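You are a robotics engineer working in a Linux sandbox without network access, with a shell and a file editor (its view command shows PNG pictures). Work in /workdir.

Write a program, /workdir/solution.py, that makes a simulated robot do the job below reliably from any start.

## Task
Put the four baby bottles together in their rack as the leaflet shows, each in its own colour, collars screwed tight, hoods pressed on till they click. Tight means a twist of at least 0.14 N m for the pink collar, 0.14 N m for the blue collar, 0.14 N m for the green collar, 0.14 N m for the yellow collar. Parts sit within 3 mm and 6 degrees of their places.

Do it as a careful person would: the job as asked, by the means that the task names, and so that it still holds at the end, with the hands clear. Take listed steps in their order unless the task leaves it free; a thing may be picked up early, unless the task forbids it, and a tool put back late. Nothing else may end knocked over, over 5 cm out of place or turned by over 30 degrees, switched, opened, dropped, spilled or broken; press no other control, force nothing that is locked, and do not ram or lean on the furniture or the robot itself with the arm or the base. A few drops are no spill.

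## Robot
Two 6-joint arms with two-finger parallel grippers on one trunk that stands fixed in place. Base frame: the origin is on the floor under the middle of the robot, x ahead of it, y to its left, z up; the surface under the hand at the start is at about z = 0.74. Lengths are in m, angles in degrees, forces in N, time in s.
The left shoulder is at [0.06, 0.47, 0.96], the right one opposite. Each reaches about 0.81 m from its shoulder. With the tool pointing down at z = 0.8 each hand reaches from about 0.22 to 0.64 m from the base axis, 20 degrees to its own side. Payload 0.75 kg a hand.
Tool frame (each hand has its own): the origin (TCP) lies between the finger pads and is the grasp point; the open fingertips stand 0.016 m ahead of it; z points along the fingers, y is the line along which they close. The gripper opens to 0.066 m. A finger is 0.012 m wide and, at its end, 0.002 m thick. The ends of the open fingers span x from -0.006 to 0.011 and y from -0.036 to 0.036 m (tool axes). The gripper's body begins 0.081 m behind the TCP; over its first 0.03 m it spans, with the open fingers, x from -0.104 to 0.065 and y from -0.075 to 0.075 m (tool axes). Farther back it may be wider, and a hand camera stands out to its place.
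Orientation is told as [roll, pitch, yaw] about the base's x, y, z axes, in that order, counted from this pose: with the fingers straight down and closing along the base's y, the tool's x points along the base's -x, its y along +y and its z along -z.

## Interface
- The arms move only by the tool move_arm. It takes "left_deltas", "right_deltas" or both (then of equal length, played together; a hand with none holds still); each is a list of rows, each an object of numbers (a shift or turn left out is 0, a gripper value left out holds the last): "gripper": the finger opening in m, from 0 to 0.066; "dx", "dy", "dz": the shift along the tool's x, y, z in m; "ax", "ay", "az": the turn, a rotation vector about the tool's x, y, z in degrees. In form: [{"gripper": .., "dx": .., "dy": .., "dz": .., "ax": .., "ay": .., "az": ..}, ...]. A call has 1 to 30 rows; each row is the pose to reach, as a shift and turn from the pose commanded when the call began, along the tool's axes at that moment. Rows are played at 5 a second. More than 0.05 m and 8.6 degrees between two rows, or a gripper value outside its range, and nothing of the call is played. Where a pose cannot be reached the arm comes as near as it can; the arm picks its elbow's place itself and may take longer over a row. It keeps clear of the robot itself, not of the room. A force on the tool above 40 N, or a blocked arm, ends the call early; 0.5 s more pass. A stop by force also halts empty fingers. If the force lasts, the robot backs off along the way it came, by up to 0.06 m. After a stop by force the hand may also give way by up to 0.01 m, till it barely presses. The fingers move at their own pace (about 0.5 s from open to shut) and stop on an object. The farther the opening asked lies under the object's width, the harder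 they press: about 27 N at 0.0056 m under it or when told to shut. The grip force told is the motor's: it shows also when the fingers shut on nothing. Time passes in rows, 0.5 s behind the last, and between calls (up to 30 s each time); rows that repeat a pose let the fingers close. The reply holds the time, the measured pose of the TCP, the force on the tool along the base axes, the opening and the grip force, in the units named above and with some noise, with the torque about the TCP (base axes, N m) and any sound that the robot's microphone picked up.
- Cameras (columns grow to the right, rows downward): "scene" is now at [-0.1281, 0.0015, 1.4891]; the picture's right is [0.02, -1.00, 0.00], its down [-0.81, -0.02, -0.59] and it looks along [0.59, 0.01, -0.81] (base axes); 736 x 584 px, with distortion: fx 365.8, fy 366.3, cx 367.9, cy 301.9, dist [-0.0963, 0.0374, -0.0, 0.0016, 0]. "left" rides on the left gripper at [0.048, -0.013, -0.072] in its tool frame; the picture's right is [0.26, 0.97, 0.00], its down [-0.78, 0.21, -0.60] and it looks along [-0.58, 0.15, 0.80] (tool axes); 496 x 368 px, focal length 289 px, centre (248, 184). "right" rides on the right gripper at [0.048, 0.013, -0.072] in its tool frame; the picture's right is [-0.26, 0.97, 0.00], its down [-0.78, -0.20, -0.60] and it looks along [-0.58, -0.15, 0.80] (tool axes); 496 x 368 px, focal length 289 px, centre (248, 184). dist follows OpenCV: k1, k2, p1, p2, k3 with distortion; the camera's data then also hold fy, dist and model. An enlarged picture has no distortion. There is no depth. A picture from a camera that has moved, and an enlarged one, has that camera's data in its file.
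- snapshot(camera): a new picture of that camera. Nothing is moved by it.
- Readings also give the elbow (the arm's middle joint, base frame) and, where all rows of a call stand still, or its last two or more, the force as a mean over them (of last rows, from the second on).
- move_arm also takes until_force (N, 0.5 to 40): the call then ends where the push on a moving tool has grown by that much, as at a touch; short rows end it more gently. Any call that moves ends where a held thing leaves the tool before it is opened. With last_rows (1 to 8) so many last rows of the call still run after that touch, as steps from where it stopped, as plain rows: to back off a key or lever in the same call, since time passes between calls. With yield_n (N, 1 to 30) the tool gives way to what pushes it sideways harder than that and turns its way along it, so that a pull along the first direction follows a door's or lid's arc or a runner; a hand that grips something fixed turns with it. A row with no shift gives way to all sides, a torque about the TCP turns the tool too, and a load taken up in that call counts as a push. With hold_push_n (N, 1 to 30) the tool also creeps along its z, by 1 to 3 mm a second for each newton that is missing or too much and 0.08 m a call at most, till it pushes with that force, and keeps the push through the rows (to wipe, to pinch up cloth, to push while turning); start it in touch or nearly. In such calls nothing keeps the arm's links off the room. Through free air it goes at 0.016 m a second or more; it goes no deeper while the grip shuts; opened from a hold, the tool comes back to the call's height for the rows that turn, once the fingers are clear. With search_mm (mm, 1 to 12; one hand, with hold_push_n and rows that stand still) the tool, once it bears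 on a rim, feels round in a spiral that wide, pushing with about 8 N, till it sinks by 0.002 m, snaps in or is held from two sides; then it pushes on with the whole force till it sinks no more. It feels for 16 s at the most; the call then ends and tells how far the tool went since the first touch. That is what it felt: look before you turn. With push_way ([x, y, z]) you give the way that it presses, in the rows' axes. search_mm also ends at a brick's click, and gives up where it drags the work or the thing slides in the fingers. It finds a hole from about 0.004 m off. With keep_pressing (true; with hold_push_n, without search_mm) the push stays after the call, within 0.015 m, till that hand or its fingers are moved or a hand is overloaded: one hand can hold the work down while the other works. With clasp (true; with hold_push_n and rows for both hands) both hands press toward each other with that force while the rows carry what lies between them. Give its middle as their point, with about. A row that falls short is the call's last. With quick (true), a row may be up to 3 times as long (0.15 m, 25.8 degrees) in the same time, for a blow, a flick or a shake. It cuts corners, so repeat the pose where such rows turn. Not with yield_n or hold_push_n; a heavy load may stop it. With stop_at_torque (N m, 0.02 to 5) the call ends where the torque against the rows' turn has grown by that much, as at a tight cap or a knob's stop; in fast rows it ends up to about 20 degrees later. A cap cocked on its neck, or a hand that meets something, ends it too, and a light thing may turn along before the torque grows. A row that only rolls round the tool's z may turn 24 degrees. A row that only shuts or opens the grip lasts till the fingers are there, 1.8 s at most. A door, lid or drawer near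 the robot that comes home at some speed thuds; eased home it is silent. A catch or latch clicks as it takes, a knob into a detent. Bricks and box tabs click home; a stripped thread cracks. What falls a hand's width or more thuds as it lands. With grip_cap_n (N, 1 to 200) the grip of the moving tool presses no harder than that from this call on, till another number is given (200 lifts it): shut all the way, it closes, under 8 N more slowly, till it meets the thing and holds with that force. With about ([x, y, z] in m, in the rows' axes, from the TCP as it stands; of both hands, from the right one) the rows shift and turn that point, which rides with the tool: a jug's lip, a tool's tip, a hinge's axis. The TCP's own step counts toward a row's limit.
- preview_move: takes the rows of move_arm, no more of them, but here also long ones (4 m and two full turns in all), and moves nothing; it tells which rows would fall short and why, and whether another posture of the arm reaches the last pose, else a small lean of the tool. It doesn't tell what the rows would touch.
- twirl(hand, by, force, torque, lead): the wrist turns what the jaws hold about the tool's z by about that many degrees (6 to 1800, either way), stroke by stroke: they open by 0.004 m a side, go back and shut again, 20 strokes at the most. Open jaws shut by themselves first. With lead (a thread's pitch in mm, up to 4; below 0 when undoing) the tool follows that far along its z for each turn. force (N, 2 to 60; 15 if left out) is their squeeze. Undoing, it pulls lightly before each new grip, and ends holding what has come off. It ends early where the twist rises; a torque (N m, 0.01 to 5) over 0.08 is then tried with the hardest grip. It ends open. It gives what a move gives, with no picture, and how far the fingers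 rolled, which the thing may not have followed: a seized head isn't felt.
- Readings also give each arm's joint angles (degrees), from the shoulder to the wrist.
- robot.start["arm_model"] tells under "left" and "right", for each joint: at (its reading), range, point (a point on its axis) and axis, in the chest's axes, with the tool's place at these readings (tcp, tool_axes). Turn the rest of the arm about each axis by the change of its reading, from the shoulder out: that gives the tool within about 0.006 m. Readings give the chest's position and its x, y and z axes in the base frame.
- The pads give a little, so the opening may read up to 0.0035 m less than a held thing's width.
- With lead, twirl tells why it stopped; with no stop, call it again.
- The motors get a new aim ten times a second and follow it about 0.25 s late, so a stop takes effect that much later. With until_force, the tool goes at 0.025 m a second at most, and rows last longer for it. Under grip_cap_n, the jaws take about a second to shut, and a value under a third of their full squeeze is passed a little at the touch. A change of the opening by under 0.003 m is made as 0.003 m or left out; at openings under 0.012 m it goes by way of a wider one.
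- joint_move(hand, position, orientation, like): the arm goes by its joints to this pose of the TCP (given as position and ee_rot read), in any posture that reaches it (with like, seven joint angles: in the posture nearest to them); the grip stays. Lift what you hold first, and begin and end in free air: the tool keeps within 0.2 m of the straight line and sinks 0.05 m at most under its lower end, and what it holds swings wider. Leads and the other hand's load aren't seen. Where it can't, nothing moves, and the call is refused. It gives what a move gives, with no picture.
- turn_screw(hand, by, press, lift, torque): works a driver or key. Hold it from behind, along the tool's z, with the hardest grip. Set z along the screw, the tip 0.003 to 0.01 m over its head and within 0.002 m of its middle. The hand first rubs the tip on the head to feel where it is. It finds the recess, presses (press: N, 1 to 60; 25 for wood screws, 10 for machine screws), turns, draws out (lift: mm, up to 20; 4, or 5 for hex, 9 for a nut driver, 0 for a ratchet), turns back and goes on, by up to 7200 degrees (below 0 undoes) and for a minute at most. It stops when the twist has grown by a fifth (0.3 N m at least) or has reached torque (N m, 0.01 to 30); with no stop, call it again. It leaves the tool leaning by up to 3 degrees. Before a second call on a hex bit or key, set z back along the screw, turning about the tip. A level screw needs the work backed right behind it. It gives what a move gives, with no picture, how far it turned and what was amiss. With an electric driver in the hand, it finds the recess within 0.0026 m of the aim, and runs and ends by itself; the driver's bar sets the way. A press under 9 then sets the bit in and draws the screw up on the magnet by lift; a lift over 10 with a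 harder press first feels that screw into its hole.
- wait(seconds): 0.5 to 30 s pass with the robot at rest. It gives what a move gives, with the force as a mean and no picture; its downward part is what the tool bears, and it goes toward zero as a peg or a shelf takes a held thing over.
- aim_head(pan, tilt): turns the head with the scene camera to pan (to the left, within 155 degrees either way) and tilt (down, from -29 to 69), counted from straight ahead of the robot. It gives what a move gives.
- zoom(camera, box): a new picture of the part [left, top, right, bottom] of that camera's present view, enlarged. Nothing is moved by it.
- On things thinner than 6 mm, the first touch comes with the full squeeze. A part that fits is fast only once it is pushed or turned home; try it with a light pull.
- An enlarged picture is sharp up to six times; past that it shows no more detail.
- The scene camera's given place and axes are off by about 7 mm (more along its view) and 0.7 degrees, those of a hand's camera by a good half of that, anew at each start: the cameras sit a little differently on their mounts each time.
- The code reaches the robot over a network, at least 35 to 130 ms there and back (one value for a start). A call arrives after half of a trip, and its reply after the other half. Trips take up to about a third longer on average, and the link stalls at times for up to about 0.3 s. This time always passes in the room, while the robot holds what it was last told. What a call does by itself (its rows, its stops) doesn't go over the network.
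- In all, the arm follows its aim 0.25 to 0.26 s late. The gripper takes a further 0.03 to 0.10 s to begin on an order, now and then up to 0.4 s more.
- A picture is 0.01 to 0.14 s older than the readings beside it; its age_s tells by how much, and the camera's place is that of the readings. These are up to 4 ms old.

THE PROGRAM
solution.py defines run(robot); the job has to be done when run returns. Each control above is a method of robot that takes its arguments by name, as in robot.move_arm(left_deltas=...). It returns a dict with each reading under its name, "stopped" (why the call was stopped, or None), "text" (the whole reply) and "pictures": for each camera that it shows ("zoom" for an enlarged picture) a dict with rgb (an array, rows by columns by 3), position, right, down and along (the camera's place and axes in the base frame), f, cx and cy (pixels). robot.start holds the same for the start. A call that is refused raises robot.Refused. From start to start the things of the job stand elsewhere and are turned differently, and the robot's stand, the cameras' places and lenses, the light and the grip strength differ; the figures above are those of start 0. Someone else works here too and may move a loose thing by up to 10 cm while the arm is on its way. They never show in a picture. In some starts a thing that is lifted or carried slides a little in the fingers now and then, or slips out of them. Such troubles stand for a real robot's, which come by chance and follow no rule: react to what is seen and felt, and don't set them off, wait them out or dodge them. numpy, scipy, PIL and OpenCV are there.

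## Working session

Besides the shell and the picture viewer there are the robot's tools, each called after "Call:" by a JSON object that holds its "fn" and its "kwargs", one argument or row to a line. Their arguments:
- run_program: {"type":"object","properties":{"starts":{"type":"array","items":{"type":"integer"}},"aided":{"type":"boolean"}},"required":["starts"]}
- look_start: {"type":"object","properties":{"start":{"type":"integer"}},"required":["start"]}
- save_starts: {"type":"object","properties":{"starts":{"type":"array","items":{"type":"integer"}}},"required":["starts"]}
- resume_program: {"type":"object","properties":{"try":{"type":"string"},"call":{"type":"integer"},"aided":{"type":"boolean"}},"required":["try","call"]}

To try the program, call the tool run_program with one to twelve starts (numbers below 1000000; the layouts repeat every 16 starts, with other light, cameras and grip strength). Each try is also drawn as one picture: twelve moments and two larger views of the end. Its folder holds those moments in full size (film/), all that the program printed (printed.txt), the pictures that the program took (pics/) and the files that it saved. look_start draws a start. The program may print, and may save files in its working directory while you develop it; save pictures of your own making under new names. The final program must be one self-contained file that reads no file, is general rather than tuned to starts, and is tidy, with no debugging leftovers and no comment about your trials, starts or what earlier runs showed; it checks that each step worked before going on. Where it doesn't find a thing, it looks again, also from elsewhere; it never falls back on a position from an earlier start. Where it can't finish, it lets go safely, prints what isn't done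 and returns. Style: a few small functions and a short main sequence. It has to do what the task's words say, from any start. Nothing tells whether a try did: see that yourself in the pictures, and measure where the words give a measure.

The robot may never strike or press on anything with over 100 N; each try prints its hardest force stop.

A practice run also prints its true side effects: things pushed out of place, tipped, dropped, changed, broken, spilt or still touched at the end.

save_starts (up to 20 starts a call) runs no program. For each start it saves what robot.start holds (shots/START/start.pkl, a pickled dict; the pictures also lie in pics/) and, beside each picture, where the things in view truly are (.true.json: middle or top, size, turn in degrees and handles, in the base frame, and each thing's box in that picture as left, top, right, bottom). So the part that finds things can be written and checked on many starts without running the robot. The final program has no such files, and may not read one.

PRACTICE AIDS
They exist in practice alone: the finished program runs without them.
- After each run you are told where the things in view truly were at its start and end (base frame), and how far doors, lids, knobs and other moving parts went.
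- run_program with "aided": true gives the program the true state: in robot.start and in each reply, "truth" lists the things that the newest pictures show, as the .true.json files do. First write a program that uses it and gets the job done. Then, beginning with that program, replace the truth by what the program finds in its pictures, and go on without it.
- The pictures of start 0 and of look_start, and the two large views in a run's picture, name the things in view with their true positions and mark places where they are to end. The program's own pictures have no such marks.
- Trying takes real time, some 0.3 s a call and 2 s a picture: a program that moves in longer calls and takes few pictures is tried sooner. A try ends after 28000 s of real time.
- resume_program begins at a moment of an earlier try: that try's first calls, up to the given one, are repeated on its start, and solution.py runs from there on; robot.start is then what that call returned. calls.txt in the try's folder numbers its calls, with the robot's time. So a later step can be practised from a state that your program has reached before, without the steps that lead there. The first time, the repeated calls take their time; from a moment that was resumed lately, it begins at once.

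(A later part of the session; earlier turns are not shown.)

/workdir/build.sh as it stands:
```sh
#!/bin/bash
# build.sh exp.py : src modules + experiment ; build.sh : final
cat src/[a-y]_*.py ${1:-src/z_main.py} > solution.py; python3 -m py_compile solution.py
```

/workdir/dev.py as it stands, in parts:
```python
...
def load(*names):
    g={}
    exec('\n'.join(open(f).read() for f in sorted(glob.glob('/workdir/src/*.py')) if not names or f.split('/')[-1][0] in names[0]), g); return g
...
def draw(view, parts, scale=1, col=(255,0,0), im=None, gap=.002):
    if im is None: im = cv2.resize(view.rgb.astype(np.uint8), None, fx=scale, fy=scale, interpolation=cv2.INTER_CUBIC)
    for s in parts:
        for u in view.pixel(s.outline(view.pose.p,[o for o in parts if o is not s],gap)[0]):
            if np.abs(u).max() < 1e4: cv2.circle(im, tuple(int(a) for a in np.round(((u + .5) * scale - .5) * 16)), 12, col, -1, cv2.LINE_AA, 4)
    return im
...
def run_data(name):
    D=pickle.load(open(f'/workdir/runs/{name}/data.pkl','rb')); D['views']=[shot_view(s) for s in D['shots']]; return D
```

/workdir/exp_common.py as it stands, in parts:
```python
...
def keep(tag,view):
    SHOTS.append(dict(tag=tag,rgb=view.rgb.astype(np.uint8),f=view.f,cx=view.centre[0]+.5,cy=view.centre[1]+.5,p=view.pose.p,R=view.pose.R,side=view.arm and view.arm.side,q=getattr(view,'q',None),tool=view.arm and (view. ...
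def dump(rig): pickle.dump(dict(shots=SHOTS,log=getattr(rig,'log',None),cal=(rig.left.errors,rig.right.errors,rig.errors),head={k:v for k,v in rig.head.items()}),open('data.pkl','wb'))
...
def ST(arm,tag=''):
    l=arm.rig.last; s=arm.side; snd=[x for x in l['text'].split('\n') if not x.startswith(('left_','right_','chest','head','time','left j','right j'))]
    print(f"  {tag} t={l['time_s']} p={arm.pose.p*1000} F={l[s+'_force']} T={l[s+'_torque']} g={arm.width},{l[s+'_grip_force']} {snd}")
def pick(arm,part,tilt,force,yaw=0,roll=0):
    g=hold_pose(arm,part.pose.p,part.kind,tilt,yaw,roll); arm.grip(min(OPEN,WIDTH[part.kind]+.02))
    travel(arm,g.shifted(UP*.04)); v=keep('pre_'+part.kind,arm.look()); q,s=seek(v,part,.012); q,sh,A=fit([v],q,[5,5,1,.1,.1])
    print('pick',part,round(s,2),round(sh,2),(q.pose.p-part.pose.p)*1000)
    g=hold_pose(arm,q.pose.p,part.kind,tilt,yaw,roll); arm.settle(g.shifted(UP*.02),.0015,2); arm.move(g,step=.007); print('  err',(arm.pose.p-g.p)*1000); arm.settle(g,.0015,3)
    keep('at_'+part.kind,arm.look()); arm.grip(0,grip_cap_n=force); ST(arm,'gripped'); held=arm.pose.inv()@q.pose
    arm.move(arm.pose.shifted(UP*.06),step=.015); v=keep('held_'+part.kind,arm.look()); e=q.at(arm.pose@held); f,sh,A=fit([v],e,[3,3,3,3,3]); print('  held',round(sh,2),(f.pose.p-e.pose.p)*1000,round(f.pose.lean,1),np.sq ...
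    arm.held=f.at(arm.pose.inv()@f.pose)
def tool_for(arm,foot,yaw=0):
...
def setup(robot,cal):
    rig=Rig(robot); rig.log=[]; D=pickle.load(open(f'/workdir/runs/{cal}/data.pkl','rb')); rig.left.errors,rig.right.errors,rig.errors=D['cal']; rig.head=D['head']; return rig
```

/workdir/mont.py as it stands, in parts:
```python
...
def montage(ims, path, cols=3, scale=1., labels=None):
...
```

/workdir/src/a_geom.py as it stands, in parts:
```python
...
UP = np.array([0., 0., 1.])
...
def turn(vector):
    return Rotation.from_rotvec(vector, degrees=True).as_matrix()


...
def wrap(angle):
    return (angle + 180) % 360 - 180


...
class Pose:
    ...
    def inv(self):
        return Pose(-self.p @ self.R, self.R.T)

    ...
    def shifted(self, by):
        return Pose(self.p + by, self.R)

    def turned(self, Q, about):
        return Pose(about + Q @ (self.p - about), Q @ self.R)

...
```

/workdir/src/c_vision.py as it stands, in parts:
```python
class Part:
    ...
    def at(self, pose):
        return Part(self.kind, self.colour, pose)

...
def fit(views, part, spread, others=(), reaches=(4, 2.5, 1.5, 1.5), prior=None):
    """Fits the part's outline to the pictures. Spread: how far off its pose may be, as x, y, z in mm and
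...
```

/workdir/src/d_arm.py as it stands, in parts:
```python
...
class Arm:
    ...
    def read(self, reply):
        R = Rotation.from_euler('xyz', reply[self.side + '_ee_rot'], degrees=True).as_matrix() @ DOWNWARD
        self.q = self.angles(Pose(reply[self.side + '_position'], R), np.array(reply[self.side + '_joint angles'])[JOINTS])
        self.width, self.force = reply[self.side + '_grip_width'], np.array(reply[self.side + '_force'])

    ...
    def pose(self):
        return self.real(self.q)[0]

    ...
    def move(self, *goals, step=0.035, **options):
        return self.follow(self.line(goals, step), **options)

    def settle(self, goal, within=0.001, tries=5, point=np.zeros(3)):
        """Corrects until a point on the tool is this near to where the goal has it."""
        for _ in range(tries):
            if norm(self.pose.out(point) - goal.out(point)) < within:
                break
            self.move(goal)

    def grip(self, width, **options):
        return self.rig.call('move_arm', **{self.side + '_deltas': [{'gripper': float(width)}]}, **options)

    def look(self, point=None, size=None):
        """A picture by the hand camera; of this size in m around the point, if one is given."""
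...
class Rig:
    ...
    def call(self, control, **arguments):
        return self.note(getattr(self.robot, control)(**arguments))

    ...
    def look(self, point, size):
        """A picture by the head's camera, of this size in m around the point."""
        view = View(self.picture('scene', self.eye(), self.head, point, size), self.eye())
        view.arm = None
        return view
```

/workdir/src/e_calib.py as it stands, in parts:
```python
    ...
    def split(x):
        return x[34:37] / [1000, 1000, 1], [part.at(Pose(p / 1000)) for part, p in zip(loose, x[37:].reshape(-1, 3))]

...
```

```bash
cd /workdir; cat runs/007_start0/solution.py | sed -n '/^def body/,$p'; cat mont.py; ls runs runs/008_start0 runs/008_start0/*/ | head -90; cat runs/008_start0/printed.txt; cat runs/008_start0/calls.txt | head -60
```

```text
def body(rig):
    robot=rig.robot; L,R=rig.arms
    for a in rig.arms: park(a)
    rig.call('aim_head',pan=0,tilt=48); r=robot.snapshot(camera='scene'); rig.head=r['pictures']['scene']
    rack,parts=truth_parts(r['truth']); loose=[p for p in parts if p.kind in('teat','collar','hood','bottle')]
    seen=[]
    def see(view,radius):
        nonlocal rack,loose
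        t=time.process_time(); f=sightings(view,rings_of(rack)+loose,radius); seen.append((view,f)); t1=time.process_time(); rack,loose=adjust(rig,rack,loose,seen); keep('cal',view)
        print(view.arm and view.arm.side,[i for i,_,_ in f],np.round(np.sqrt(np.mean(rig.misses**2)),2),round(t1-t,1),round(time.process_time()-t1,1))
    for y in (.33,0,-.33): see(rig.look(np.array([.5,y+rack[1]*.7,.77]),.45),.025)
    for arm,kind in ((L,'hood'),(R,'collar')):
        c=np.mean([p.pose.p for p in loose if (p.pose.p[1]>rack[1])==(arm is L)],0); rk=np.array([*rack[:2],0])
        def near(p,d):
            v=p-arm.shoulder; v[2]=0; return arm.shoulder*[1,1,0]+unit(v)*min(norm(v),d)
        for k,(p,z,tilt,roll) in enumerate([(near(rk,.52),.95,0,0),(near(rk,.56),.88,10,0),(near(rk,.54),.9,0,80),(near(rk,.54),.9,0,-80),(near(c,.5),.93,0,-90),(near(c,.42),.93,0,0),(near(c,.5),.93,0,90),(near(c,.42),.92,25,0)]):
            g=arm.facing(p+UP*z,tilt,0,roll); arm.move(g); e=(arm.pose.p-g.p)*1000; print('  err',e)
            see(arm.look(),.04 if k==0 else .012)
        print(arm.errors)
        park(arm)
    print(rig.errors,rack,[ (str(p),(p.pose.p*1000).round(1)) for p in loose])
    # side views
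    by=lambda kind,col,near:min([p for p in parts if p.kind==kind and p.colour==col],key=lambda p:norm(p.pose.p[:2]-near))
    for arm,p,yaw in ((L,by('hood','pink',[0,0]),-40),(L,by('bottle','blue',[0,0]),-10),(R,by('collar','pink',[0,0]),0),(R,by('vent','vent',[.495,-.335]),0),(R,by('teat','teat',[.579,-.336]),0)):
        for tilt,d,z in ((25,.05,.07),(40,.05,.045)):
            g=arm.facing(p.pose.p+UP*z+(UP*.04 if p.kind=='bottle' else 0),tilt,yaw*0); back=unit(g.axis*[1,1,0]); g=g.shifted(-back*d)
            arm.move(arm.pose.shifted(UP*(.95-arm.pose.p[2])),g.shifted(UP*(.95-g.p[2])),g)
            for i in range(4):
                e=(arm.pose.p-g.p)*1000; print('  settle',e,end=''); arm.move(g)
            print()
            keep(p.kind,arm.look(p.middle,p.shape.bound*2.4))
        arm.move(arm.pose.shifted(UP*(.97-arm.pose.p[2])))
import cv2, numpy as np
def montage(ims, path, cols=3, scale=1., labels=None):
    ims=[cv2.resize(i,None,fx=scale,fy=scale,interpolation=cv2.INTER_AREA if scale<1 else cv2.INTER_CUBIC) for i in ims]
    h=max(i.shape[0] for i in ims); w=max(i.shape[1] for i in ims)
    rows=(len(ims)+cols-1)//cols
    out=np.zeros((rows*h,cols*w,3),np.uint8)
    for k,i in enumerate(ims):
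        i=np.ascontiguousarray(i)
        if labels is not None: cv2.putText(i,str(labels[k]),(3,14),0,.5,(255,0,0),1)
        out[(k//cols)*h:(k//cols)*h+i.shape[0],(k%cols)*w:(k%cols)*w+i.shape[1]]=i
    cv2.imwrite(path,out[:,:,::-1])
runs:
002_start0
003_start0
004_start0
005_start0
005_start1
006_start1
006_start10
006_start11
006_start4
006_start5
006_start6
006_start8
006_start9
007_start0
008_start0

runs/008_start0:
calls.txt
data.pkl
film
film.png
pics
printed.txt
solution.py

runs/008_start0/film/:
00_0s.png
01_6s.png
02_6s.png
03_7s.png
04_12s.png
05_19s.png
06_19s.png
07_23s.png
08_31s.png
09_37s.png
10_37s.png
11_39s.png

runs/008_start0/pics/:
000_left.json
000_left.png
000_right.json
000_right.png
000_scene.json
000_scene.png
005_scene.json
005_scene.png
013_left.json
013_left.png
018_zoom.json
018_zoom.png
021_zoom.json
021_zoom.png
022_scene.json
022_scene.png
024_left.json
024_left.png
028_left.json
028_left.png
033_left.json
033_left.png
037_left.json
037_left.png
038_zoom.json
038_zoom.png
  wall t=16.6 p=[433.22 192.93 770.29] F=[0.7, -0.2, 0.2] T=[0.11, 0.04, 0.12] g=0.0035,27.5 []
  dragged t=19.1 p=[351.67 136.07 768.05] F=[6.8, -4.6, -1.3] T=[0.16, -0.03, 0.15] g=0.0035,26.8 []
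[ 2.55  4.96 -2.45]
    T bottle rack [0.355, 0.068, 0.755] -102.0 0
    T bottle rack [0.355, 0.068, 0.754] -102.0 0
ring 0.8451537359328497 0.8141263940520446 [ 0.21 -1.36 -1.33]
tilts 0 5
pick blue bottle 0.71 0.66 [1.8  0.65 0.8 ]
  err [-0.57 -0.68 -1.77]
  gripped t=36.6 p=[481.71 451.07 844.94] F=[1.7, 0.2, 0.5] T=[-0.03, 0.04, -0.02] g=0.0377,10.0 []
  held 0.96 [11.86  0.88  4.46] 10.1 [0.1  0.13 0.23 0.27 0.17]
    T blue feeding bottle [0.477, 0.453, 0.852] -74.0 0
Traceback (most recent call last):
  File "solution.py", line 616, in run
    try: body(rig)
         ~~~~^^^^^
  File "solution.py", line 632, in body
    pick(L,b,tl,12); TR(rig,['blue feeding']); lower(L,foot,.028); TR(rig,['blue feeding','rack']); release(L); TR(rig,['blue feeding','rack']); park(L)
                                               ~~~~~^^^^^^^^^^^^^
  File "solution.py", line 607, in lower
    g=tool_for(arm,foot,yaw); travel(arm,g.shifted(UP*(above+.01)),.96); arm.move(g.shifted(UP*above)); arm.settle(g.shifted(UP*above),.0008,4,arm.held.pose.p)
                              ~~~~~~^^^^^^^^^^^^^^^^^^^^^^^^^^^^^^^^^^^
  File "solution.py", line 587, in travel
    arm.move(a,p,g)
    ~~~~~~~~^^^^^^^
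  File "solution.py", line 437, in move
    return self.follow(self.line(goals, step), **options)
                       ~~~~~~~~~^^^^^^^^^^^^^
  File "solution.py", line 393, in line
    raise Trouble('out of reach')
<run_path>.Trouble: out of reach
1 2.4 s move_arm
2 6.1 s move_arm
3 7.3 s aim_head
4 7.4 s snapshot
5 8.4 s move_arm
6 12.5 s move_arm
7 13.9 s move_arm
8 14.8 s move_arm
9 15.6 s move_arm
10 16.6 s move_arm
11 16.7 s snapshot
12 19.1 s move_arm
13 19.9 s move_arm
14 20.8 s move_arm
15 20.9 s zoom
16 21.9 s move_arm
17 23.1 s move_arm
18 23.2 s zoom
19 23.3 s snapshot
20 25.4 s move_arm
21 25.5 s snapshot
22 26.6 s move_arm
23 30.6 s move_arm
24 30.7 s snapshot
25 31.6 s move_arm
26 32.8 s move_arm
27 33.6 s move_arm
28 34.5 s move_arm
29 34.6 s snapshot
30 36.6 s move_arm
31 38.2 s move_arm
32 38.3 s snapshot
33 38.5 s zoom
```

View /workdir/start0/pics/000_scene.png

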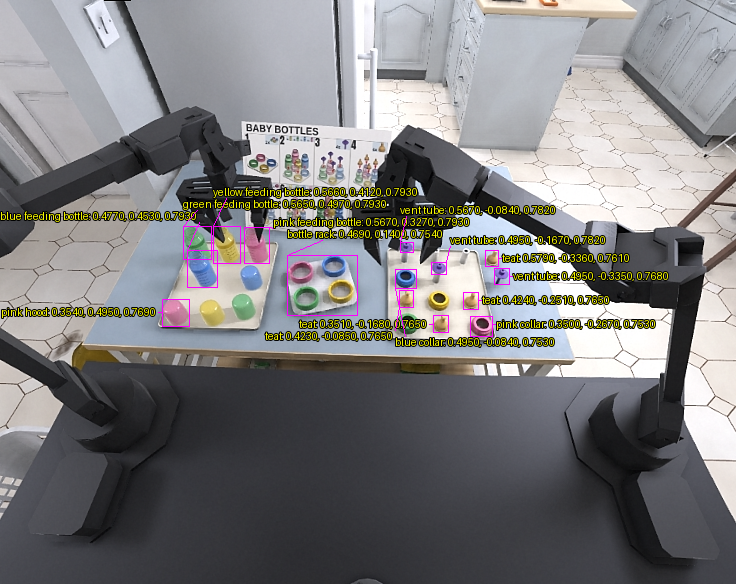

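```bash
cd /workdir; cat > t7.py <<'E'
from dev import *
D=run_data('008_start0'); V={v.tag:v for v in D['views']}
print(list(V))
ims=[]
b=Part('bottle','blue',Pose([.477+.0018,.453-.002+.0006,.744]))
for t in ('pre_bottle','at_bottle'):
    ims.append(draw(V[t],[b],1.5))
held=V['at_bottle'].tool.inv()@b.pose
ims.append(draw(V['held_bottle'],[b.at(V['held_bottle'].tool@held)],1.5))
ims.append(draw(V['wall'],[],1.5))
montage(ims,'v/a.png',2)
E
python3 t7.py
```

```text
['wall', 'ring', 'pre_bottle', 'at_bottle', 'held_bottle']
```

View /workdir/v/a.png

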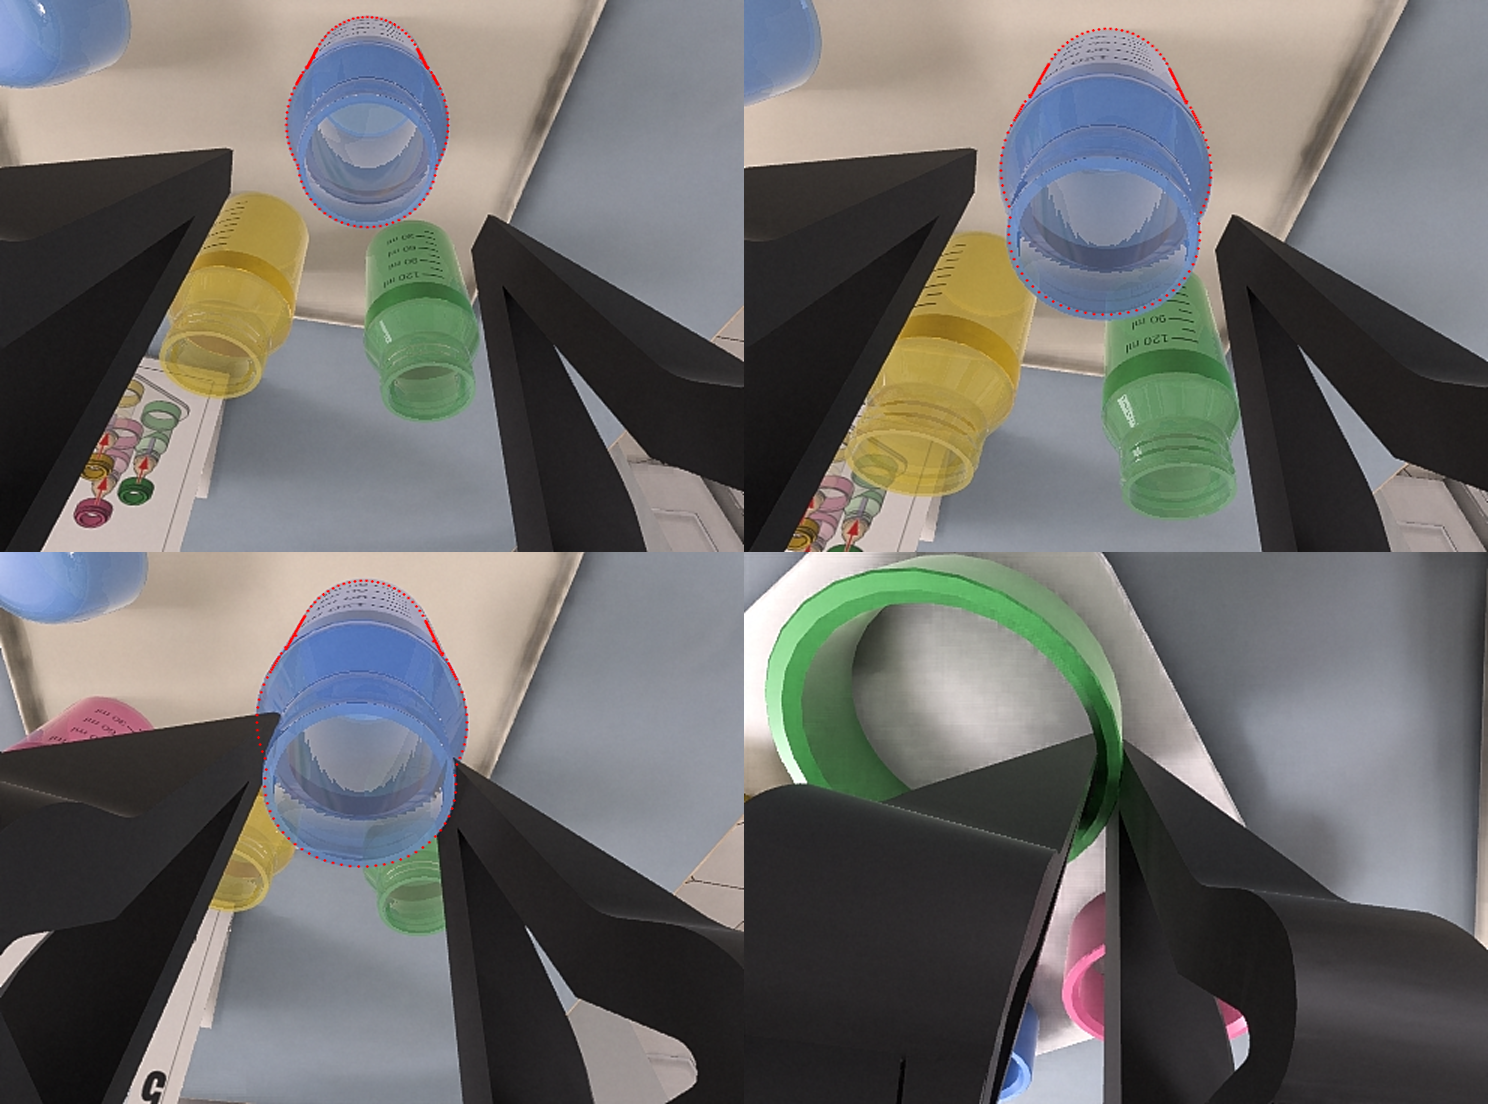

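```bash
cd /workdir; python3 - <<'E'
s=open('exp_common.py').read()
s=s.replace("f,sh,A=fit([v],e,[3,3,3,3,3]);","f,sh,A=fit([v],e,[1,1,1,.3,.3]);")
s=s.replace("arm.held=f.at(arm.pose.inv()@f.pose)","held.p[1]=0; arm.held=q.at(held) if q.kind=='bottle' else f.at(arm.pose.inv()@f.pose)")
open('exp_common.py','w').write(s)
E
cat exp_common.py exp.py > e.py; ./build.sh e.py
```

```text
(no output)
```

Call:
{"fn": "run_program", "kwargs": {
  "starts": [0],
  "aided": true
}}

```text
start 0: the program ran to its end; ended at 137 s after 130 calls; force stops 0; side effects: bb collar1 is still touched; picture: runs/009_start0/film.png
truly, at the start (base frame, m): bottle rack middle [0.469, 0.14, 0.754], turned -74.0 degrees; pink feeding bottle middle [0.567, 0.327, 0.793], turned -119.0 degrees; vent tube middle [0.495, -0.335, 0.768], turned 104.0 degrees; teat middle [0.351, -0.168, 0.765], turned -90.0 degrees; blue feeding bottle middle [0.477, 0.453, 0.793], turned -73.0 degrees; vent tube middle [0.567, -0.084, 0.782], turned -90.0 degrees; teat middle [0.423, -0.085, 0.765], turned -90.0 degrees; green feeding bottle middle [0.565, 0.497, 0.793], turned -69.0 degrees; vent tube middle [0.619, -0.17, 0.768], turned -5.0 degrees; teat middle [0.424, -0.251, 0.765], turned -90.0 degrees; yellow feeding bottle middle [0.566, 0.412, 0.793], turned -44.0 degrees; vent tube middle [0.495, -0.167, 0.782], turned -90.0 degrees; teat middle [0.579, -0.336, 0.761], turned -127.0 degrees; pink collar middle [0.35, -0.267, 0.753], turned -36.0 degrees; pink hood middle [0.354, 0.495, 0.769], turned -179.0 degrees; blue collar middle [0.495, -0.084, 0.753], turned -90.0 degrees
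truly, at the end (base frame, m): bottle rack middle [0.358, 0.069, 0.754], turned -101.0 degrees; pink feeding bottle middle [0.567, 0.327, 0.793], turned -119.0 degrees; vent tube middle [0.393, 0.017, 0.833], turned 142.0 degrees; teat middle [0.351, -0.168, 0.765], turned -90.0 degrees; blue feeding bottle middle [0.393, 0.017, 0.798], turned -126.0 degrees; vent tube middle [0.567, -0.084, 0.782], turned -90.0 degrees; teat middle [0.393, 0.016, 0.87], turned -78.0 degrees; green feeding bottle middle [0.565, 0.497, 0.793], turned -69.0 degrees; vent tube middle [0.619, -0.17, 0.768], turned -5.0 degrees; teat middle [0.424, -0.251, 0.765], turned -90.0 degrees; yellow feeding bottle middle [0.566, 0.412, 0.793], turned -44.0 degrees; vent tube middle [0.495, -0.167, 0.782], turned -90.0 degrees; teat middle [0.579, -0.336, 0.761], turned -127.0 degrees; pink collar middle [0.35, -0.267, 0.753], turned -36.0 degrees; pink hood middle [0.354, 0.495, 0.769], turned -179.0 degrees; blue collar middle [0.393, 0.017, 0.851], turned -48.0 degrees
0.31] 0.7 [0.13 0.1  0.21 0.2  0.26]
    T blue feeding bottle [0.478, 0.453, 0.854] -74.0 0
  above [-0.59  0.29 26.79]
  down [1.06 0.58 0.42]
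   t=46.8 p=[396.67  11.27 847.62] F=[3.9, -5.8, 15.5] T=[0.14, 0.19, 0.0] g=0.0377,11.2 []
    T bottle rack [0.358, 0.069, 0.754] -101.0 0
    T blue feeding bottle [0.394, 0.016, 0.798] -126.0 0
  open t=48.9 p=[396.89  10.77 847.12] F=[5.4, -6.7, 0.4] T=[0.11, 0.08, 0.02] g=0.0495,0.0 []
    T bottle rack [0.358, 0.069, 0.754] -101.0 0
    T blue feeding bottle [0.394, 0.016, 0.798] -126.0 0
bottle 0.8066505609556686 0.7339449541284404 [ 0.04 -0.03  3.02]
pick vent 1.0 0.89 [ 0.13 -0.45 -3.12]
  err [ 0.2  -2.16  0.37]
  gripped t=71.2 p=[ 495.63 -338.83  800.52] F=[1.2, 0.2, 4.3] T=[-0.03, 0.15, -0.02] g=0.0138,4.6 []
  held 0.6 [-0.45 -1.01  0.51] 0.5 [0.31 0.13 0.48 0.28 0.29]
  above [ 1.12 -0.02 11.93]
  down [1.11 0.29 1.01]
   t=83.0 p=[395.46  14.51 870.45] F=[0.4, -0.1, 6.3] T=[-0.07, 0.06, 0.0] g=0.0135,7.8 []
    T vent tube [0.394, 0.017, 0.834] 142.0 2
    T blue feeding bottle [0.394, 0.016, 0.798] -126.0 0
  open t=84.4 p=[395.66  14.32 870.17] F=[-1.3, -0.9, 2.9] T=[0.1, -0.05, 0.02] g=0.0265,0.1 []
    T vent tube [0.393, 0.017, 0.833] 142.0 0
    T blue feeding bottle [0.393, 0.017, 0.798] -125.0 0
pick teat 1.0 0.94 [-0.34  0.48  0.81]
  err [ 1.02 -2.44 -0.87]
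  gripped t=98.2 p=[424.19 -87.49 766.02] F=[4.8, 5.3, 0.6] T=[-0.09, 0.09, -0.03] g=0.027,4.9 []
  held 0.46 [ 2.23  0.19 -1.69] 0.2 [0.3  0.19 0.36 0.27 0.29]
  above [ 1.76 -0.3  15.34]
  down [-0.01 -0.38 -1.5 ]
   t=109.6 p=[393.13  12.41 872.72] F=[1.8, 1.4, 13.7] T=[-0.39, 0.23, 0.02] g=0.0295,6.3 []
    T vent tube [0.393, 0.016, 0.833] 141.0 0
    T teat [0.392, 0.015, 0.87] -79.0 2
  open t=111.0 p=[391.82  10.53 866.19] F=[-3.6, -5.7, -0.4] T=[0.0, 0.06, -0.02] g=0.0415,0.0 []
    T vent tube [0.393, 0.017, 0.833] 142.0 0
    T teat [0.393, 0.017, 0.87] -77.0 0
pick blue collar 0.98 0.88 [ 0.75 -0.38 -1.03]
  err [ 0.78 -2.13  0.58]
  gripped t=123.6 p=[497.32 -87.06 764.33] F=[3.8, 2.9, 0.3] T=[-0.04, 0.0, 0.02] g=0.0512,13.2 []
  held 0.83 [ 1.13 -0.78  1.02] 0.2 [0.14 0.09 0.18 0.25 0.24]
  above [ 0.69 -1.32 53.52]
  down [ 0.31  0.59 -1.92]
   t=136.8 p=[394.15  15.03 862.44] F=[2.7, 3.4, 14.4] T=[-0.2, 0.14, 0.04] g=0.051,12.6 []
    T vent tube [0.393, 0.017, 0.833] 142.0 0
    T blue feeding bottle [0.393, 0.017, 0.798] -126.0 0
    T teat [0.393, 0.016, 0.87] -78.0 0
    T blue collar [0.393, 0.017, 0.851] -48.0 0
```

```bash
cd /workdir; cat > show.py <<'E'
from dev import *
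import sys
D=run_data(sys.argv[1]); pats=sys.argv[2].split(',') if len(sys.argv)>2 else ['']
V=[(i,v) for i,v in enumerate(D['views']) if any((p.isdigit() and int(p)==i) or (not p.isdigit() and p in v.tag) for p in pats)]
print([(i,v.tag) for i,v in enumerate(D['views'])])
w=int(sys.argv[4]) if len(sys.argv)>4 else 400
montage([cv2.resize(v.rgb.astype(np.uint8),(w,w*3//4),interpolation=cv2.INTER_AREA) for i,v in V],'v/a.png',int(sys.argv[3]) if len(sys.argv)>3 else 4,labels=[f'{i} {v.tag}' for i,v in V])
E
python3 show.py 009_start0 held_,above_,down_ 3; tail -4 runs/009_start0/calls.txt
cat > exp.py <<'E'
def body(rig):
    robot=rig.robot; L,R=rig.arms
    foot,hp,hR,L.aim,R.aim=pickle.load(open('/workdir/runs/009_start0/state.pkl','rb')); R.held=Part('collar','blue',Pose(hp,hR))
    ST(R,'start')
    def T():
        r=rig.robot.zoom(camera='scene',box=[300,200,420,320])
        print('    ',[(t['name'][:11],t['centre'],t['yaw'],t['tilt']) for t in r['truth'] if ('blue' in t['name'] or 'rack' in t['name'])])
    def stroke(by,sink,**o):
        c=R.pose@R.held.pose; g=R.pose; goals=[g.turned(turn(UP*by*k/8),foot).shifted(-UP*sink*k/8) for k in range(1,9)]
        R.move(*goals,**o); ST(R,f'stroke {by}'); print('     q',R.q); T()
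    stroke(-60,0); keep('s',R.look()); stroke(-60,0); keep('s',R.look())
    r=rig.call('twirl',hand='right',by=360,force=15,torque=.05,lead=3); ST(R,'twirl'); T(); keep('s',R.look()); keep('scene',rig.look(foot+UP*.06,.16))
    r=rig.call('twirl',hand='right',by=360,force=15,torque=.05,lead=3); ST(R,'twirl'); T(); keep('s',R.look()); keep('scene',rig.look(foot+UP*.06,.16))
E
cat exp_common.py exp.py > e.py; ./build.sh e.py
```

```text
[(0, 'wall'), (1, 'ring'), (2, 'pre_bottle'), (3, 'at_bottle'), (4, 'held_bottle'), (5, 'above_bottle'), (6, 'scene'), (7, 'down_bottle'), (8, 'scene'), (9, 'after_bottle'), (10, 'bottle'), (11, 'pre_vent'), (12, 'at_vent'), (13, 'held_vent'), (14, 'above_vent'), (15, 'scene'), (16, 'down_vent'), (17, 'scene'), (18, 'after_vent'), (19, 'pre_teat'), (20, 'at_teat'), (21, 'held_teat'), (22, 'above_teat'), (23, 'scene'), (24, 'down_teat'), (25, 'scene'), (26, 'after_teat'), (27, 'pre_collar'), (28, 'at_collar'), (29, 'held_collar'), (30, 'above_collar'), (31, 'scene'), (32, 'down_collar'), (33, 'scene')]
127 136.8 s move_arm
128 137.0 s snapshot
129 137.1 s zoom
130 137.2 s zoom
```

View /workdir/v/a.png

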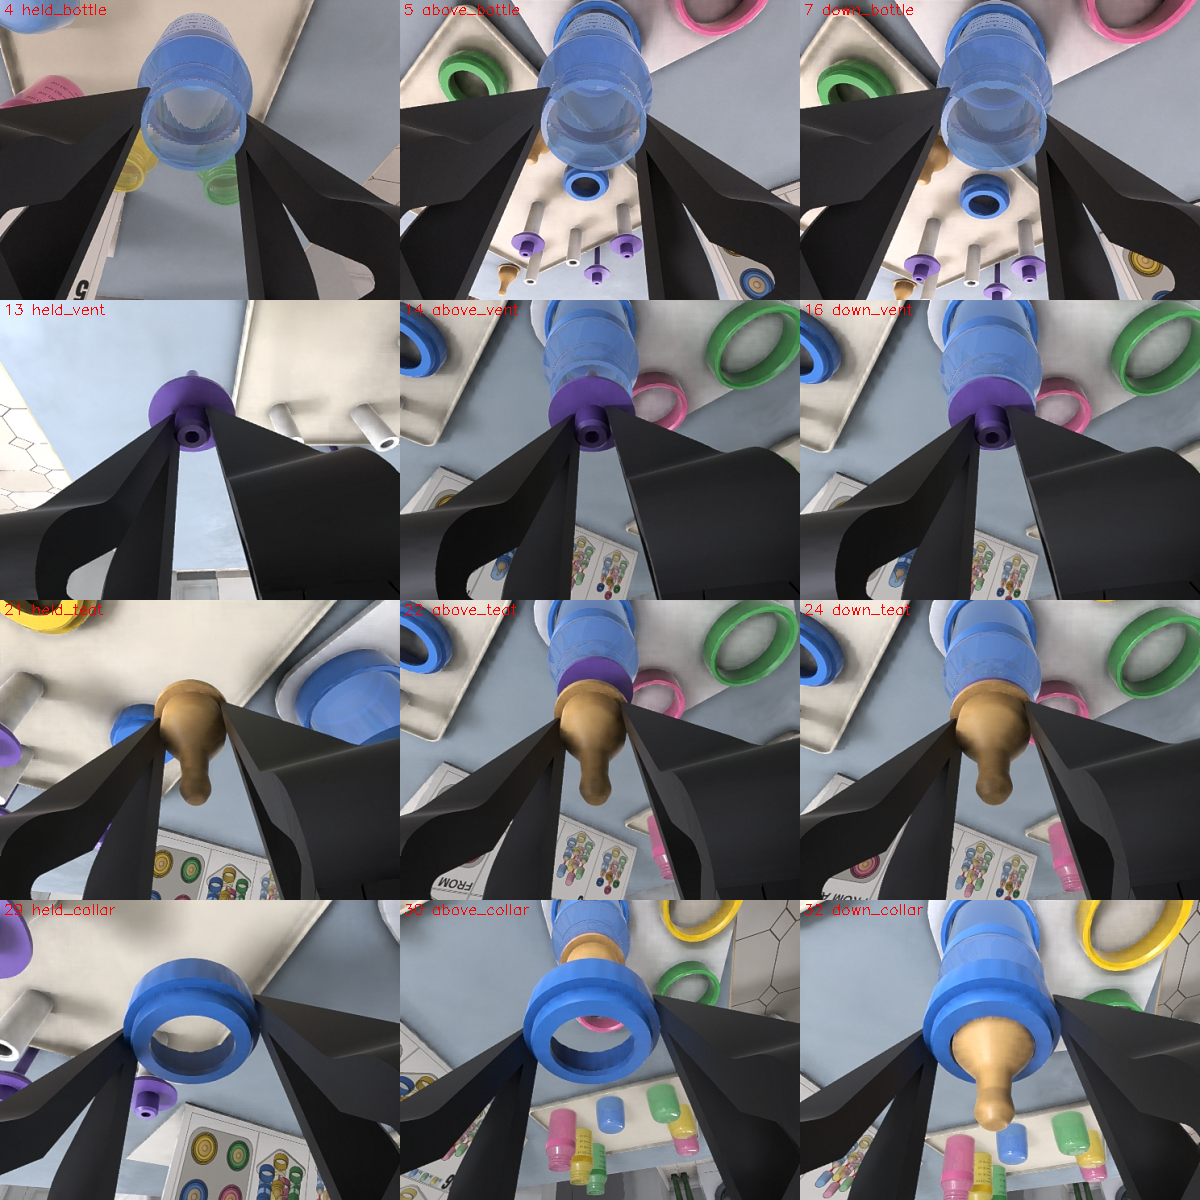

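```bash
cd /workdir; python3 - <<'E'
s=open('exp_common.py').read()
s=s.replace("    rig=Rig(robot); rig.log=[];","    resumed='arm_model' not in robot.start or robot.start.get('time_s',1)>0\n    if resumed: robot.start=pickle.load(open(f'/workdir/shots/{cal.split(\"start\")[1]}/start.pkl','rb'))\n    rig=Rig(robot)\n    if resumed: rig.call('wait',seconds=.5)\n    rig.log=[];")
open('exp_common.py','w').write(s)
E
cat exp_common.py exp.py > e.py; ./build.sh e.py
```

```text
(no output)
```

Call:
{"fn": "resume_program", "kwargs": {
  "try": "009_start0",
  "call": 127,
  "aided": true
}}

```text
start 0: the program crashed; ended at 137 s after 0 calls; force stops 0; side effects: bb collar1 is still touched; picture: runs/010_start0/film.png
truly, at the start (base frame, m): bottle rack middle [0.469, 0.14, 0.754], turned -74.0 degrees; pink feeding bottle middle [0.567, 0.327, 0.793], turned -119.0 degrees; vent tube middle [0.495, -0.335, 0.768], turned 104.0 degrees; teat middle [0.351, -0.168, 0.765], turned -90.0 degrees; blue feeding bottle middle [0.477, 0.453, 0.793], turned -73.0 degrees; vent tube middle [0.567, -0.084, 0.782], turned -90.0 degrees; teat middle [0.423, -0.085, 0.765], turned -90.0 degrees; green feeding bottle middle [0.565, 0.497, 0.793], turned -69.0 degrees; vent tube middle [0.619, -0.17, 0.768], turned -5.0 degrees; teat middle [0.424, -0.251, 0.765], turned -90.0 degrees; yellow feeding bottle middle [0.566, 0.412, 0.793], turned -44.0 degrees; vent tube middle [0.495, -0.167, 0.782], turned -90.0 degrees; teat middle [0.579, -0.336, 0.761], turned -127.0 degrees; pink collar middle [0.35, -0.267, 0.753], turned -36.0 degrees; pink hood middle [0.354, 0.495, 0.769], turned -179.0 degrees; blue collar middle [0.495, -0.084, 0.753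], turned -90.0 degrees
truly, at the end (base frame, m): bottle rack middle [0.358, 0.069, 0.754], turned -101.0 degrees; pink feeding bottle middle [0.567, 0.327, 0.793], turned -119.0 degrees; teat middle [0.351, -0.168, 0.765], turned -90.0 degrees; blue feeding bottle middle [0.393, 0.017, 0.798], turned -126.0 degrees; vent tube middle [0.567, -0.084, 0.782], turned -90.0 degrees; teat middle [0.393, 0.016, 0.87], turned -78.0 degrees; green feeding bottle middle [0.565, 0.497, 0.793], turned -69.0 degrees; teat middle [0.424, -0.251, 0.765], turned -90.0 degrees; yellow feeding bottle middle [0.566, 0.412, 0.793], turned -44.0 degrees; vent tube middle [0.495, -0.167, 0.782], turned -90.0 degrees; pink collar middle [0.35, -0.267, 0.753], turned -36.0 degrees; pink hood middle [0.354, 0.495, 0.769], turned -179.0 degrees; blue collar middle [0.393, 0.017, 0.851], turned -48.0 degrees; blue hood middle [0.472, 0.325, 0.769], turned -89.0 degrees; green collar middle [0.351, -0.085, 0.753], turned -90.0 degrees; green hood middle [0.377, 0.324, 0.769], turned -89.0 degrees
Traceback (most recent call last):
KeyError: 'run'
```

```bash
cd /workdir; cat >> exp_common.py <<'E'
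def run(robot):
    rig=setup(robot,'007_start0')
    try: body(rig)
    finally: dump(rig)
E
cat exp_common.py exp.py > e.py; ./build.sh e.py
```

```text
(no output)
```

Call:
{"fn": "resume_program", "kwargs": {
  "try": "009_start0",
  "call": 127,
  "aided": true
}}

```text
start 0: the program ran to its end; ended at 209 s after 15 calls; force stops 0; side effects: bb teat1 is still touched; picture: runs/011_start0/film.png
truly, at the start (base frame, m): bottle rack middle [0.469, 0.14, 0.754], turned -74.0 degrees; pink feeding bottle middle [0.567, 0.327, 0.793], turned -119.0 degrees; vent tube middle [0.495, -0.335, 0.768], turned 104.0 degrees; teat middle [0.351, -0.168, 0.765], turned -90.0 degrees; blue feeding bottle middle [0.477, 0.453, 0.793], turned -73.0 degrees; vent tube middle [0.567, -0.084, 0.782], turned -90.0 degrees; teat middle [0.423, -0.085, 0.765], turned -90.0 degrees; green feeding bottle middle [0.565, 0.497, 0.793], turned -69.0 degrees; vent tube middle [0.619, -0.17, 0.768], turned -5.0 degrees; teat middle [0.424, -0.251, 0.765], turned -90.0 degrees; yellow feeding bottle middle [0.566, 0.412, 0.793], turned -44.0 degrees; vent tube middle [0.495, -0.167, 0.782], turned -90.0 degrees; teat middle [0.579, -0.336, 0.761], turned -127.0 degrees; pink collar middle [0.35, -0.267, 0.753], turned -36.0 degrees; pink hood middle [0.354, 0.495, 0.769], turned -179.0 degrees; blue collar middle [0.495, -0.084, 0.753], turned -90.0 degrees
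truly, at the end (base frame, m): bottle rack middle [0.361, 0.069, 0.754], turned -99.0 degrees; pink feeding bottle middle [0.567, 0.327, 0.793], turned -119.0 degrees; teat middle [0.351, -0.168, 0.765], turned -90.0 degrees; blue feeding bottle middle [0.399, 0.018, 0.799], turned 164.0 degrees; teat middle [0.395, 0.02, 0.873], turned -136.0 degrees; green feeding bottle middle [0.565, 0.497, 0.793], turned -69.0 degrees; vent tube middle [0.619, -0.17, 0.768], turned -5.0 degrees; teat middle [0.424, -0.251, 0.765], turned -90.0 degrees; yellow feeding bottle middle [0.566, 0.412, 0.793], turned -44.0 degrees; vent tube middle [0.495, -0.167, 0.782], turned -90.0 degrees; teat middle [0.579, -0.336, 0.761], turned -127.0 degrees; pink collar middle [0.35, -0.267, 0.753], turned -36.0 degrees; pink hood middle [0.354, 0.495, 0.769], turned -179.0 degrees; blue collar middle [0.398, 0.019, 0.851], turned 158.0 degrees; blue hood middle [0.472, 0.325, 0.769], turned -89.0 degrees; green collar middle [0.351, -0.085, 0.753], turned -90.0 degrees
  start t=138.0 p=[394.34  15.24 862.46] F=[4.1, 5.7, 14.6] T=[-0.22, 0.16, 0.04] g=0.0508,15.3 []
  stroke -60 t=141.8 p=[396.19  13.43 862.16] F=[-6.1, -8.0, 1.7] T=[0.21, -0.06, 0.05] g=0.0508,15.4 []
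     q [56.32 48.29 52.67 -2.81 70.29 35.02]
     [('bottle rack', [0.358, 0.069, 0.754], -101.0, 0), ('blue feedin', [0.394, 0.016, 0.798], -164.0, 0), ('blue collar', [0.394, 0.016, 0.851], -108.0, 0)]
  stroke -60 t=145.9 p=[394.69  11.33 862.12] F=[-7.7, -10.0, 1.6] T=[0.03, 0.04, 0.07] g=0.0508,15.2 []
     q [57.96 58.45 33.12 -7.27 88.71 95.17]
     [('bottle rack', [0.358, 0.069, 0.754], -101.0, 0), ('blue feedin', [0.394, 0.015, 0.798], -173.0, 1), ('blue collar', [0.393, 0.015, 0.851], -168.0, 1), ('blue hood', [0.472, 0.325, 0.769], -89.0, 0)]
  twirl t=167.9 p=[394.94  11.08 875.4 ] F=[4.8, 7.2, 1.2] T=[-0.11, 0.07, -0.03] g=0.065,0.1 ['fingers rolled: 13.0', 'strokes: 2', 'stopped: the twist at the wrist rose to the torque asked for']
     [('bottle rack', [0.358, 0.069, 0.754], -101.0, 0), ('blue feedin', [0.394, 0.016, 0.798], -152.0, 0), ('blue collar', [0.394, 0.016, 0.85], -159.0, 0), ('blue hood', [0.472, 0.325, 0.769], -89.0, 0)]
  twirl t=208.8 p=[391.25  13.14 906.02] F=[-4.1, -6.9, -1.1] T=[0.1, -0.03, -0.01] g=0.0097,27.3 ['fingers rolled: 8.0', 'strokes: 1', 'stopped: the grip shut on nothing']
     [('bottle rack', [0.361, 0.069, 0.754], -99.0, 0), ('blue feedin', [0.399, 0.018, 0.807], 164.0, 1), ('blue collar', [0.399, 0.02, 0.859], 157.0, 1), ('blue hood', [0.472, 0.325, 0.769], -89.0, 0)]
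```

```bash
cd /workdir; python3 - <<'E'
import pickle,numpy as np
s=pickle.load(open('shots/0/start.pkl','rb')); print(np.array(s['arm_model']['right']['range']))
E
cat > exp.py <<'E'
def body(rig):
    robot=rig.robot; L,R=rig.arms
    foot,hp,hR,L.aim,R.aim=pickle.load(open('/workdir/runs/009_start0/state.pkl','rb')); R.held=Part('collar','blue',Pose(hp,hR))
    def T():
        r=rig.robot.zoom(camera='scene',box=[300,200,420,320]); d={t['name']:t for t in r['truth']}
        b,c,k=d.get('blue feeding bottle'),d.get('blue collar'),d.get('bottle rack')
        print('     rel',b and c and wrap(c['yaw']-b['yaw']),'bottle',b and (b['yaw'],b['tilt']),'collar',c and (c['foot_top_z'],c['yaw'],c['tilt']),'rack',k and (k['centre'][:2],k['yaw']))
    def stroke(by,sink,**o):
        g=R.pose; n=int(abs(by)/7)+1; goals=[g.turned(turn(UP*by*k/n),foot).shifted(-UP*sink*k/n) for k in range(1,n+1)]
        R.move(*goals,**o); ST(R,f'{by} j5={R.q[5]:.0f}'); T()
    def back():
        R.grip(.064); g=R.pose; n=25; by=R.q[5]+100
        R.move(*[g.turned(turn(UP*by*k/n),foot) for k in range(1,n+1)]); R.settle(g.turned(turn(UP*by),foot),.001,2); R.grip(0,grip_cap_n=25); ST(R,'regrip'); T()
    stroke(-60,0); stroke(-60,0)
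    for i in range(3):
        back()
        for k in range(3): stroke(-65,.0005)
    pickle.dump((foot,R.held.pose.p,R.held.pose.R,L.aim,R.aim),open('state.pkl','wb'))
E
cat exp_common.py exp.py > e.py; ./build.sh e.py
```

```text
[[-175.  175.]
 [-104.   70.]
 [   0.    0.]
 [   2.  178.]
 [-175.  175.]
 [-105.  126.]
 [-175.  175.]]
```

Call:
{"fn": "resume_program", "kwargs": {
  "try": "009_start0",
  "call": 127,
  "aided": true
}}

```text
start 0: the program crashed; ended at 200 s after 32 calls; force stops 0; side effects: none; picture: runs/012_start0/film.png
truly, at the start (base frame, m): bottle rack middle [0.469, 0.14, 0.754], turned -74.0 degrees; pink feeding bottle middle [0.567, 0.327, 0.793], turned -119.0 degrees; vent tube middle [0.495, -0.335, 0.768], turned 104.0 degrees; teat middle [0.351, -0.168, 0.765], turned -90.0 degrees; blue feeding bottle middle [0.477, 0.453, 0.793], turned -73.0 degrees; vent tube middle [0.567, -0.084, 0.782], turned -90.0 degrees; teat middle [0.423, -0.085, 0.765], turned -90.0 degrees; green feeding bottle middle [0.565, 0.497, 0.793], turned -69.0 degrees; vent tube middle [0.619, -0.17, 0.768], turned -5.0 degrees; teat middle [0.424, -0.251, 0.765], turned -90.0 degrees; yellow feeding bottle middle [0.566, 0.412, 0.793], turned -44.0 degrees; vent tube middle [0.495, -0.167, 0.782], turned -90.0 degrees; teat middle [0.579, -0.336, 0.761], turned -127.0 degrees; pink collar middle [0.35, -0.267, 0.753], turned -36.0 degrees; pink hood middle [0.354, 0.495, 0.769], turned -179.0 degrees; blue collar middle [0.495, -0.084, 0.753], turned -90.0 degrees
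truly, at the end (base frame, m): bottle rack middle [0.359, 0.069, 0.754], turned -100.0 degrees; pink feeding bottle middle [0.567, 0.327, 0.793], turned -119.0 degrees; teat middle [0.351, -0.168, 0.765], turned -90.0 degrees; blue feeding bottle middle [0.395, 0.016, 0.798], turned -109.0 degrees; vent tube middle [0.567, -0.084, 0.782], turned -90.0 degrees; teat middle [0.395, 0.017, 0.87], turned -172.0 degrees; green feeding bottle middle [0.565, 0.497, 0.793], turned -69.0 degrees; vent tube middle [0.619, -0.17, 0.768], turned -5.0 degrees; teat middle [0.424, -0.251, 0.765], turned -90.0 degrees; yellow feeding bottle middle [0.566, 0.412, 0.793], turned -44.0 degrees; vent tube middle [0.495, -0.167, 0.782], turned -90.0 degrees; teat middle [0.579, -0.336, 0.761], turned -127.0 degrees; pink collar middle [0.35, -0.267, 0.753], turned -36.0 degrees; pink hood middle [0.354, 0.495, 0.769], turned -179.0 degrees; blue collar middle [0.395, 0.016, 0.851], turned -86.0 degrees; blue hood middle [0.472, 0.325, 0.769], turned -89.0 degrees
 regrip t=161.4 p=[393.81  15.26 859.83] F=[-1.5, -1.3, 1.3] T=[0.11, -0.14, -0.05] g=0.052,27.0 []
     rel 23.0 bottle (169.0, 0) collar ([0.841, 0.86], -168.0, 1) rack ([0.358, 0.069], -101.0)
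  -65 j5=-43 t=164.3 p=[395.91  13.67 860.41] F=[7.2, 11.1, -1.8] T=[-0.12, 0.21, 0.07] g=0.052,26.5 []
     rel 23.0 bottle (105.0, 2) collar ([0.841, 0.862], 128.0, 2) rack ([0.358, 0.069], -101.0)
  -65 j5=29 t=168.9 p=[395.38  12.96 865.14] F=[-2.1, -3.1, -0.3] T=[0.05, 0.16, 0.01] g=0.052,26.7 []
     rel 23.0 bottle (40.0, 3) collar ([0.845, 0.867], 63.0, 3) rack ([0.359, 0.069], -100.0)
  -65 j5=95 t=172.0 p=[395.82  12.07 869.61] F=[-7.2, -11.3, -2.5] T=[0.14, -0.02, 0.05] g=0.052,27.8 []
     rel 23.0 bottle (-25.0, 2) collar ([0.851, 0.871], -2.0, 2) rack ([0.359, 0.069], -100.0)
  regrip t=188.1 p=[394.65  15.27 881.79] F=[-0.6, -0.6, 3.4] T=[0.06, 0.0, 0.0] g=0.0278,27.1 []
     rel 23.0 bottle (-25.0, 0) collar ([0.841, 0.86], -2.0, 0) rack ([0.359, 0.069], -100.0)
  -65 j5=-42 t=191.0 p=[398.2   11.76 883.94] F=[9.0, 10.7, -1.3] T=[-0.07, 0.14, 0.03] g=0.0288,27.0 []
     rel 23.0 bottle (-26.0, 2) collar ([0.841, 0.862], -3.0, 2) rack ([0.359, 0.069], -100.0)
  -65 j5=29 t=195.6 p=[397.07   7.72 887.61] F=[-6.1, -10.1, -1.3] T=[0.15, -0.05, -0.02] g=0.0288,27.2 []
     rel 23.0 bottle (-45.0, 4) collar ([0.841, 0.863], -22.0, 4) rack ([0.359, 0.069], -100.0)
  -65 j5=94 t=198.7 p=[391.9    7.46 889.4 ] F=[-6.0, -10.8, -1.8] T=[0.12, -0.13, 0.03] g=0.0288,27.1 []
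     rel 23.0 bottle (-109.0, 3) collar ([0.844, 0.866], -86.0, 3) rack ([0.359, 0.069], -100.0)
Traceback (most recent call last):
  File "solution.py", line 620, in run
    try: body(rig)
         ~~~~^^^^^
  File "solution.py", line 637, in body
    back()
    ~~~~^^
  File "solution.py", line 634, in back
    R.move(*[g.turned(turn(UP*by*k/n),foot) for k in range(1,n+1)]); R.settle(g.turned(turn(UP*by),foot),.001,2); R.grip(0,grip_cap_n=25); ST(R,'regrip'); T()
    ~~~~~~^^^^^^^^^^^^^^^^^^^^^^^^^^^^^^^^^^^^^^^^^^^^^^^^^^^^^^^^^
  File "solution.py", line 437, in move
    return self.follow(self.line(goals, step), **options)
                       ~~~~~~~~~^^^^^^^^^^^^^
  File "solution.py", line 393, in line
    raise Trouble('out of reach')
<run_path>.Trouble: out of reach
```

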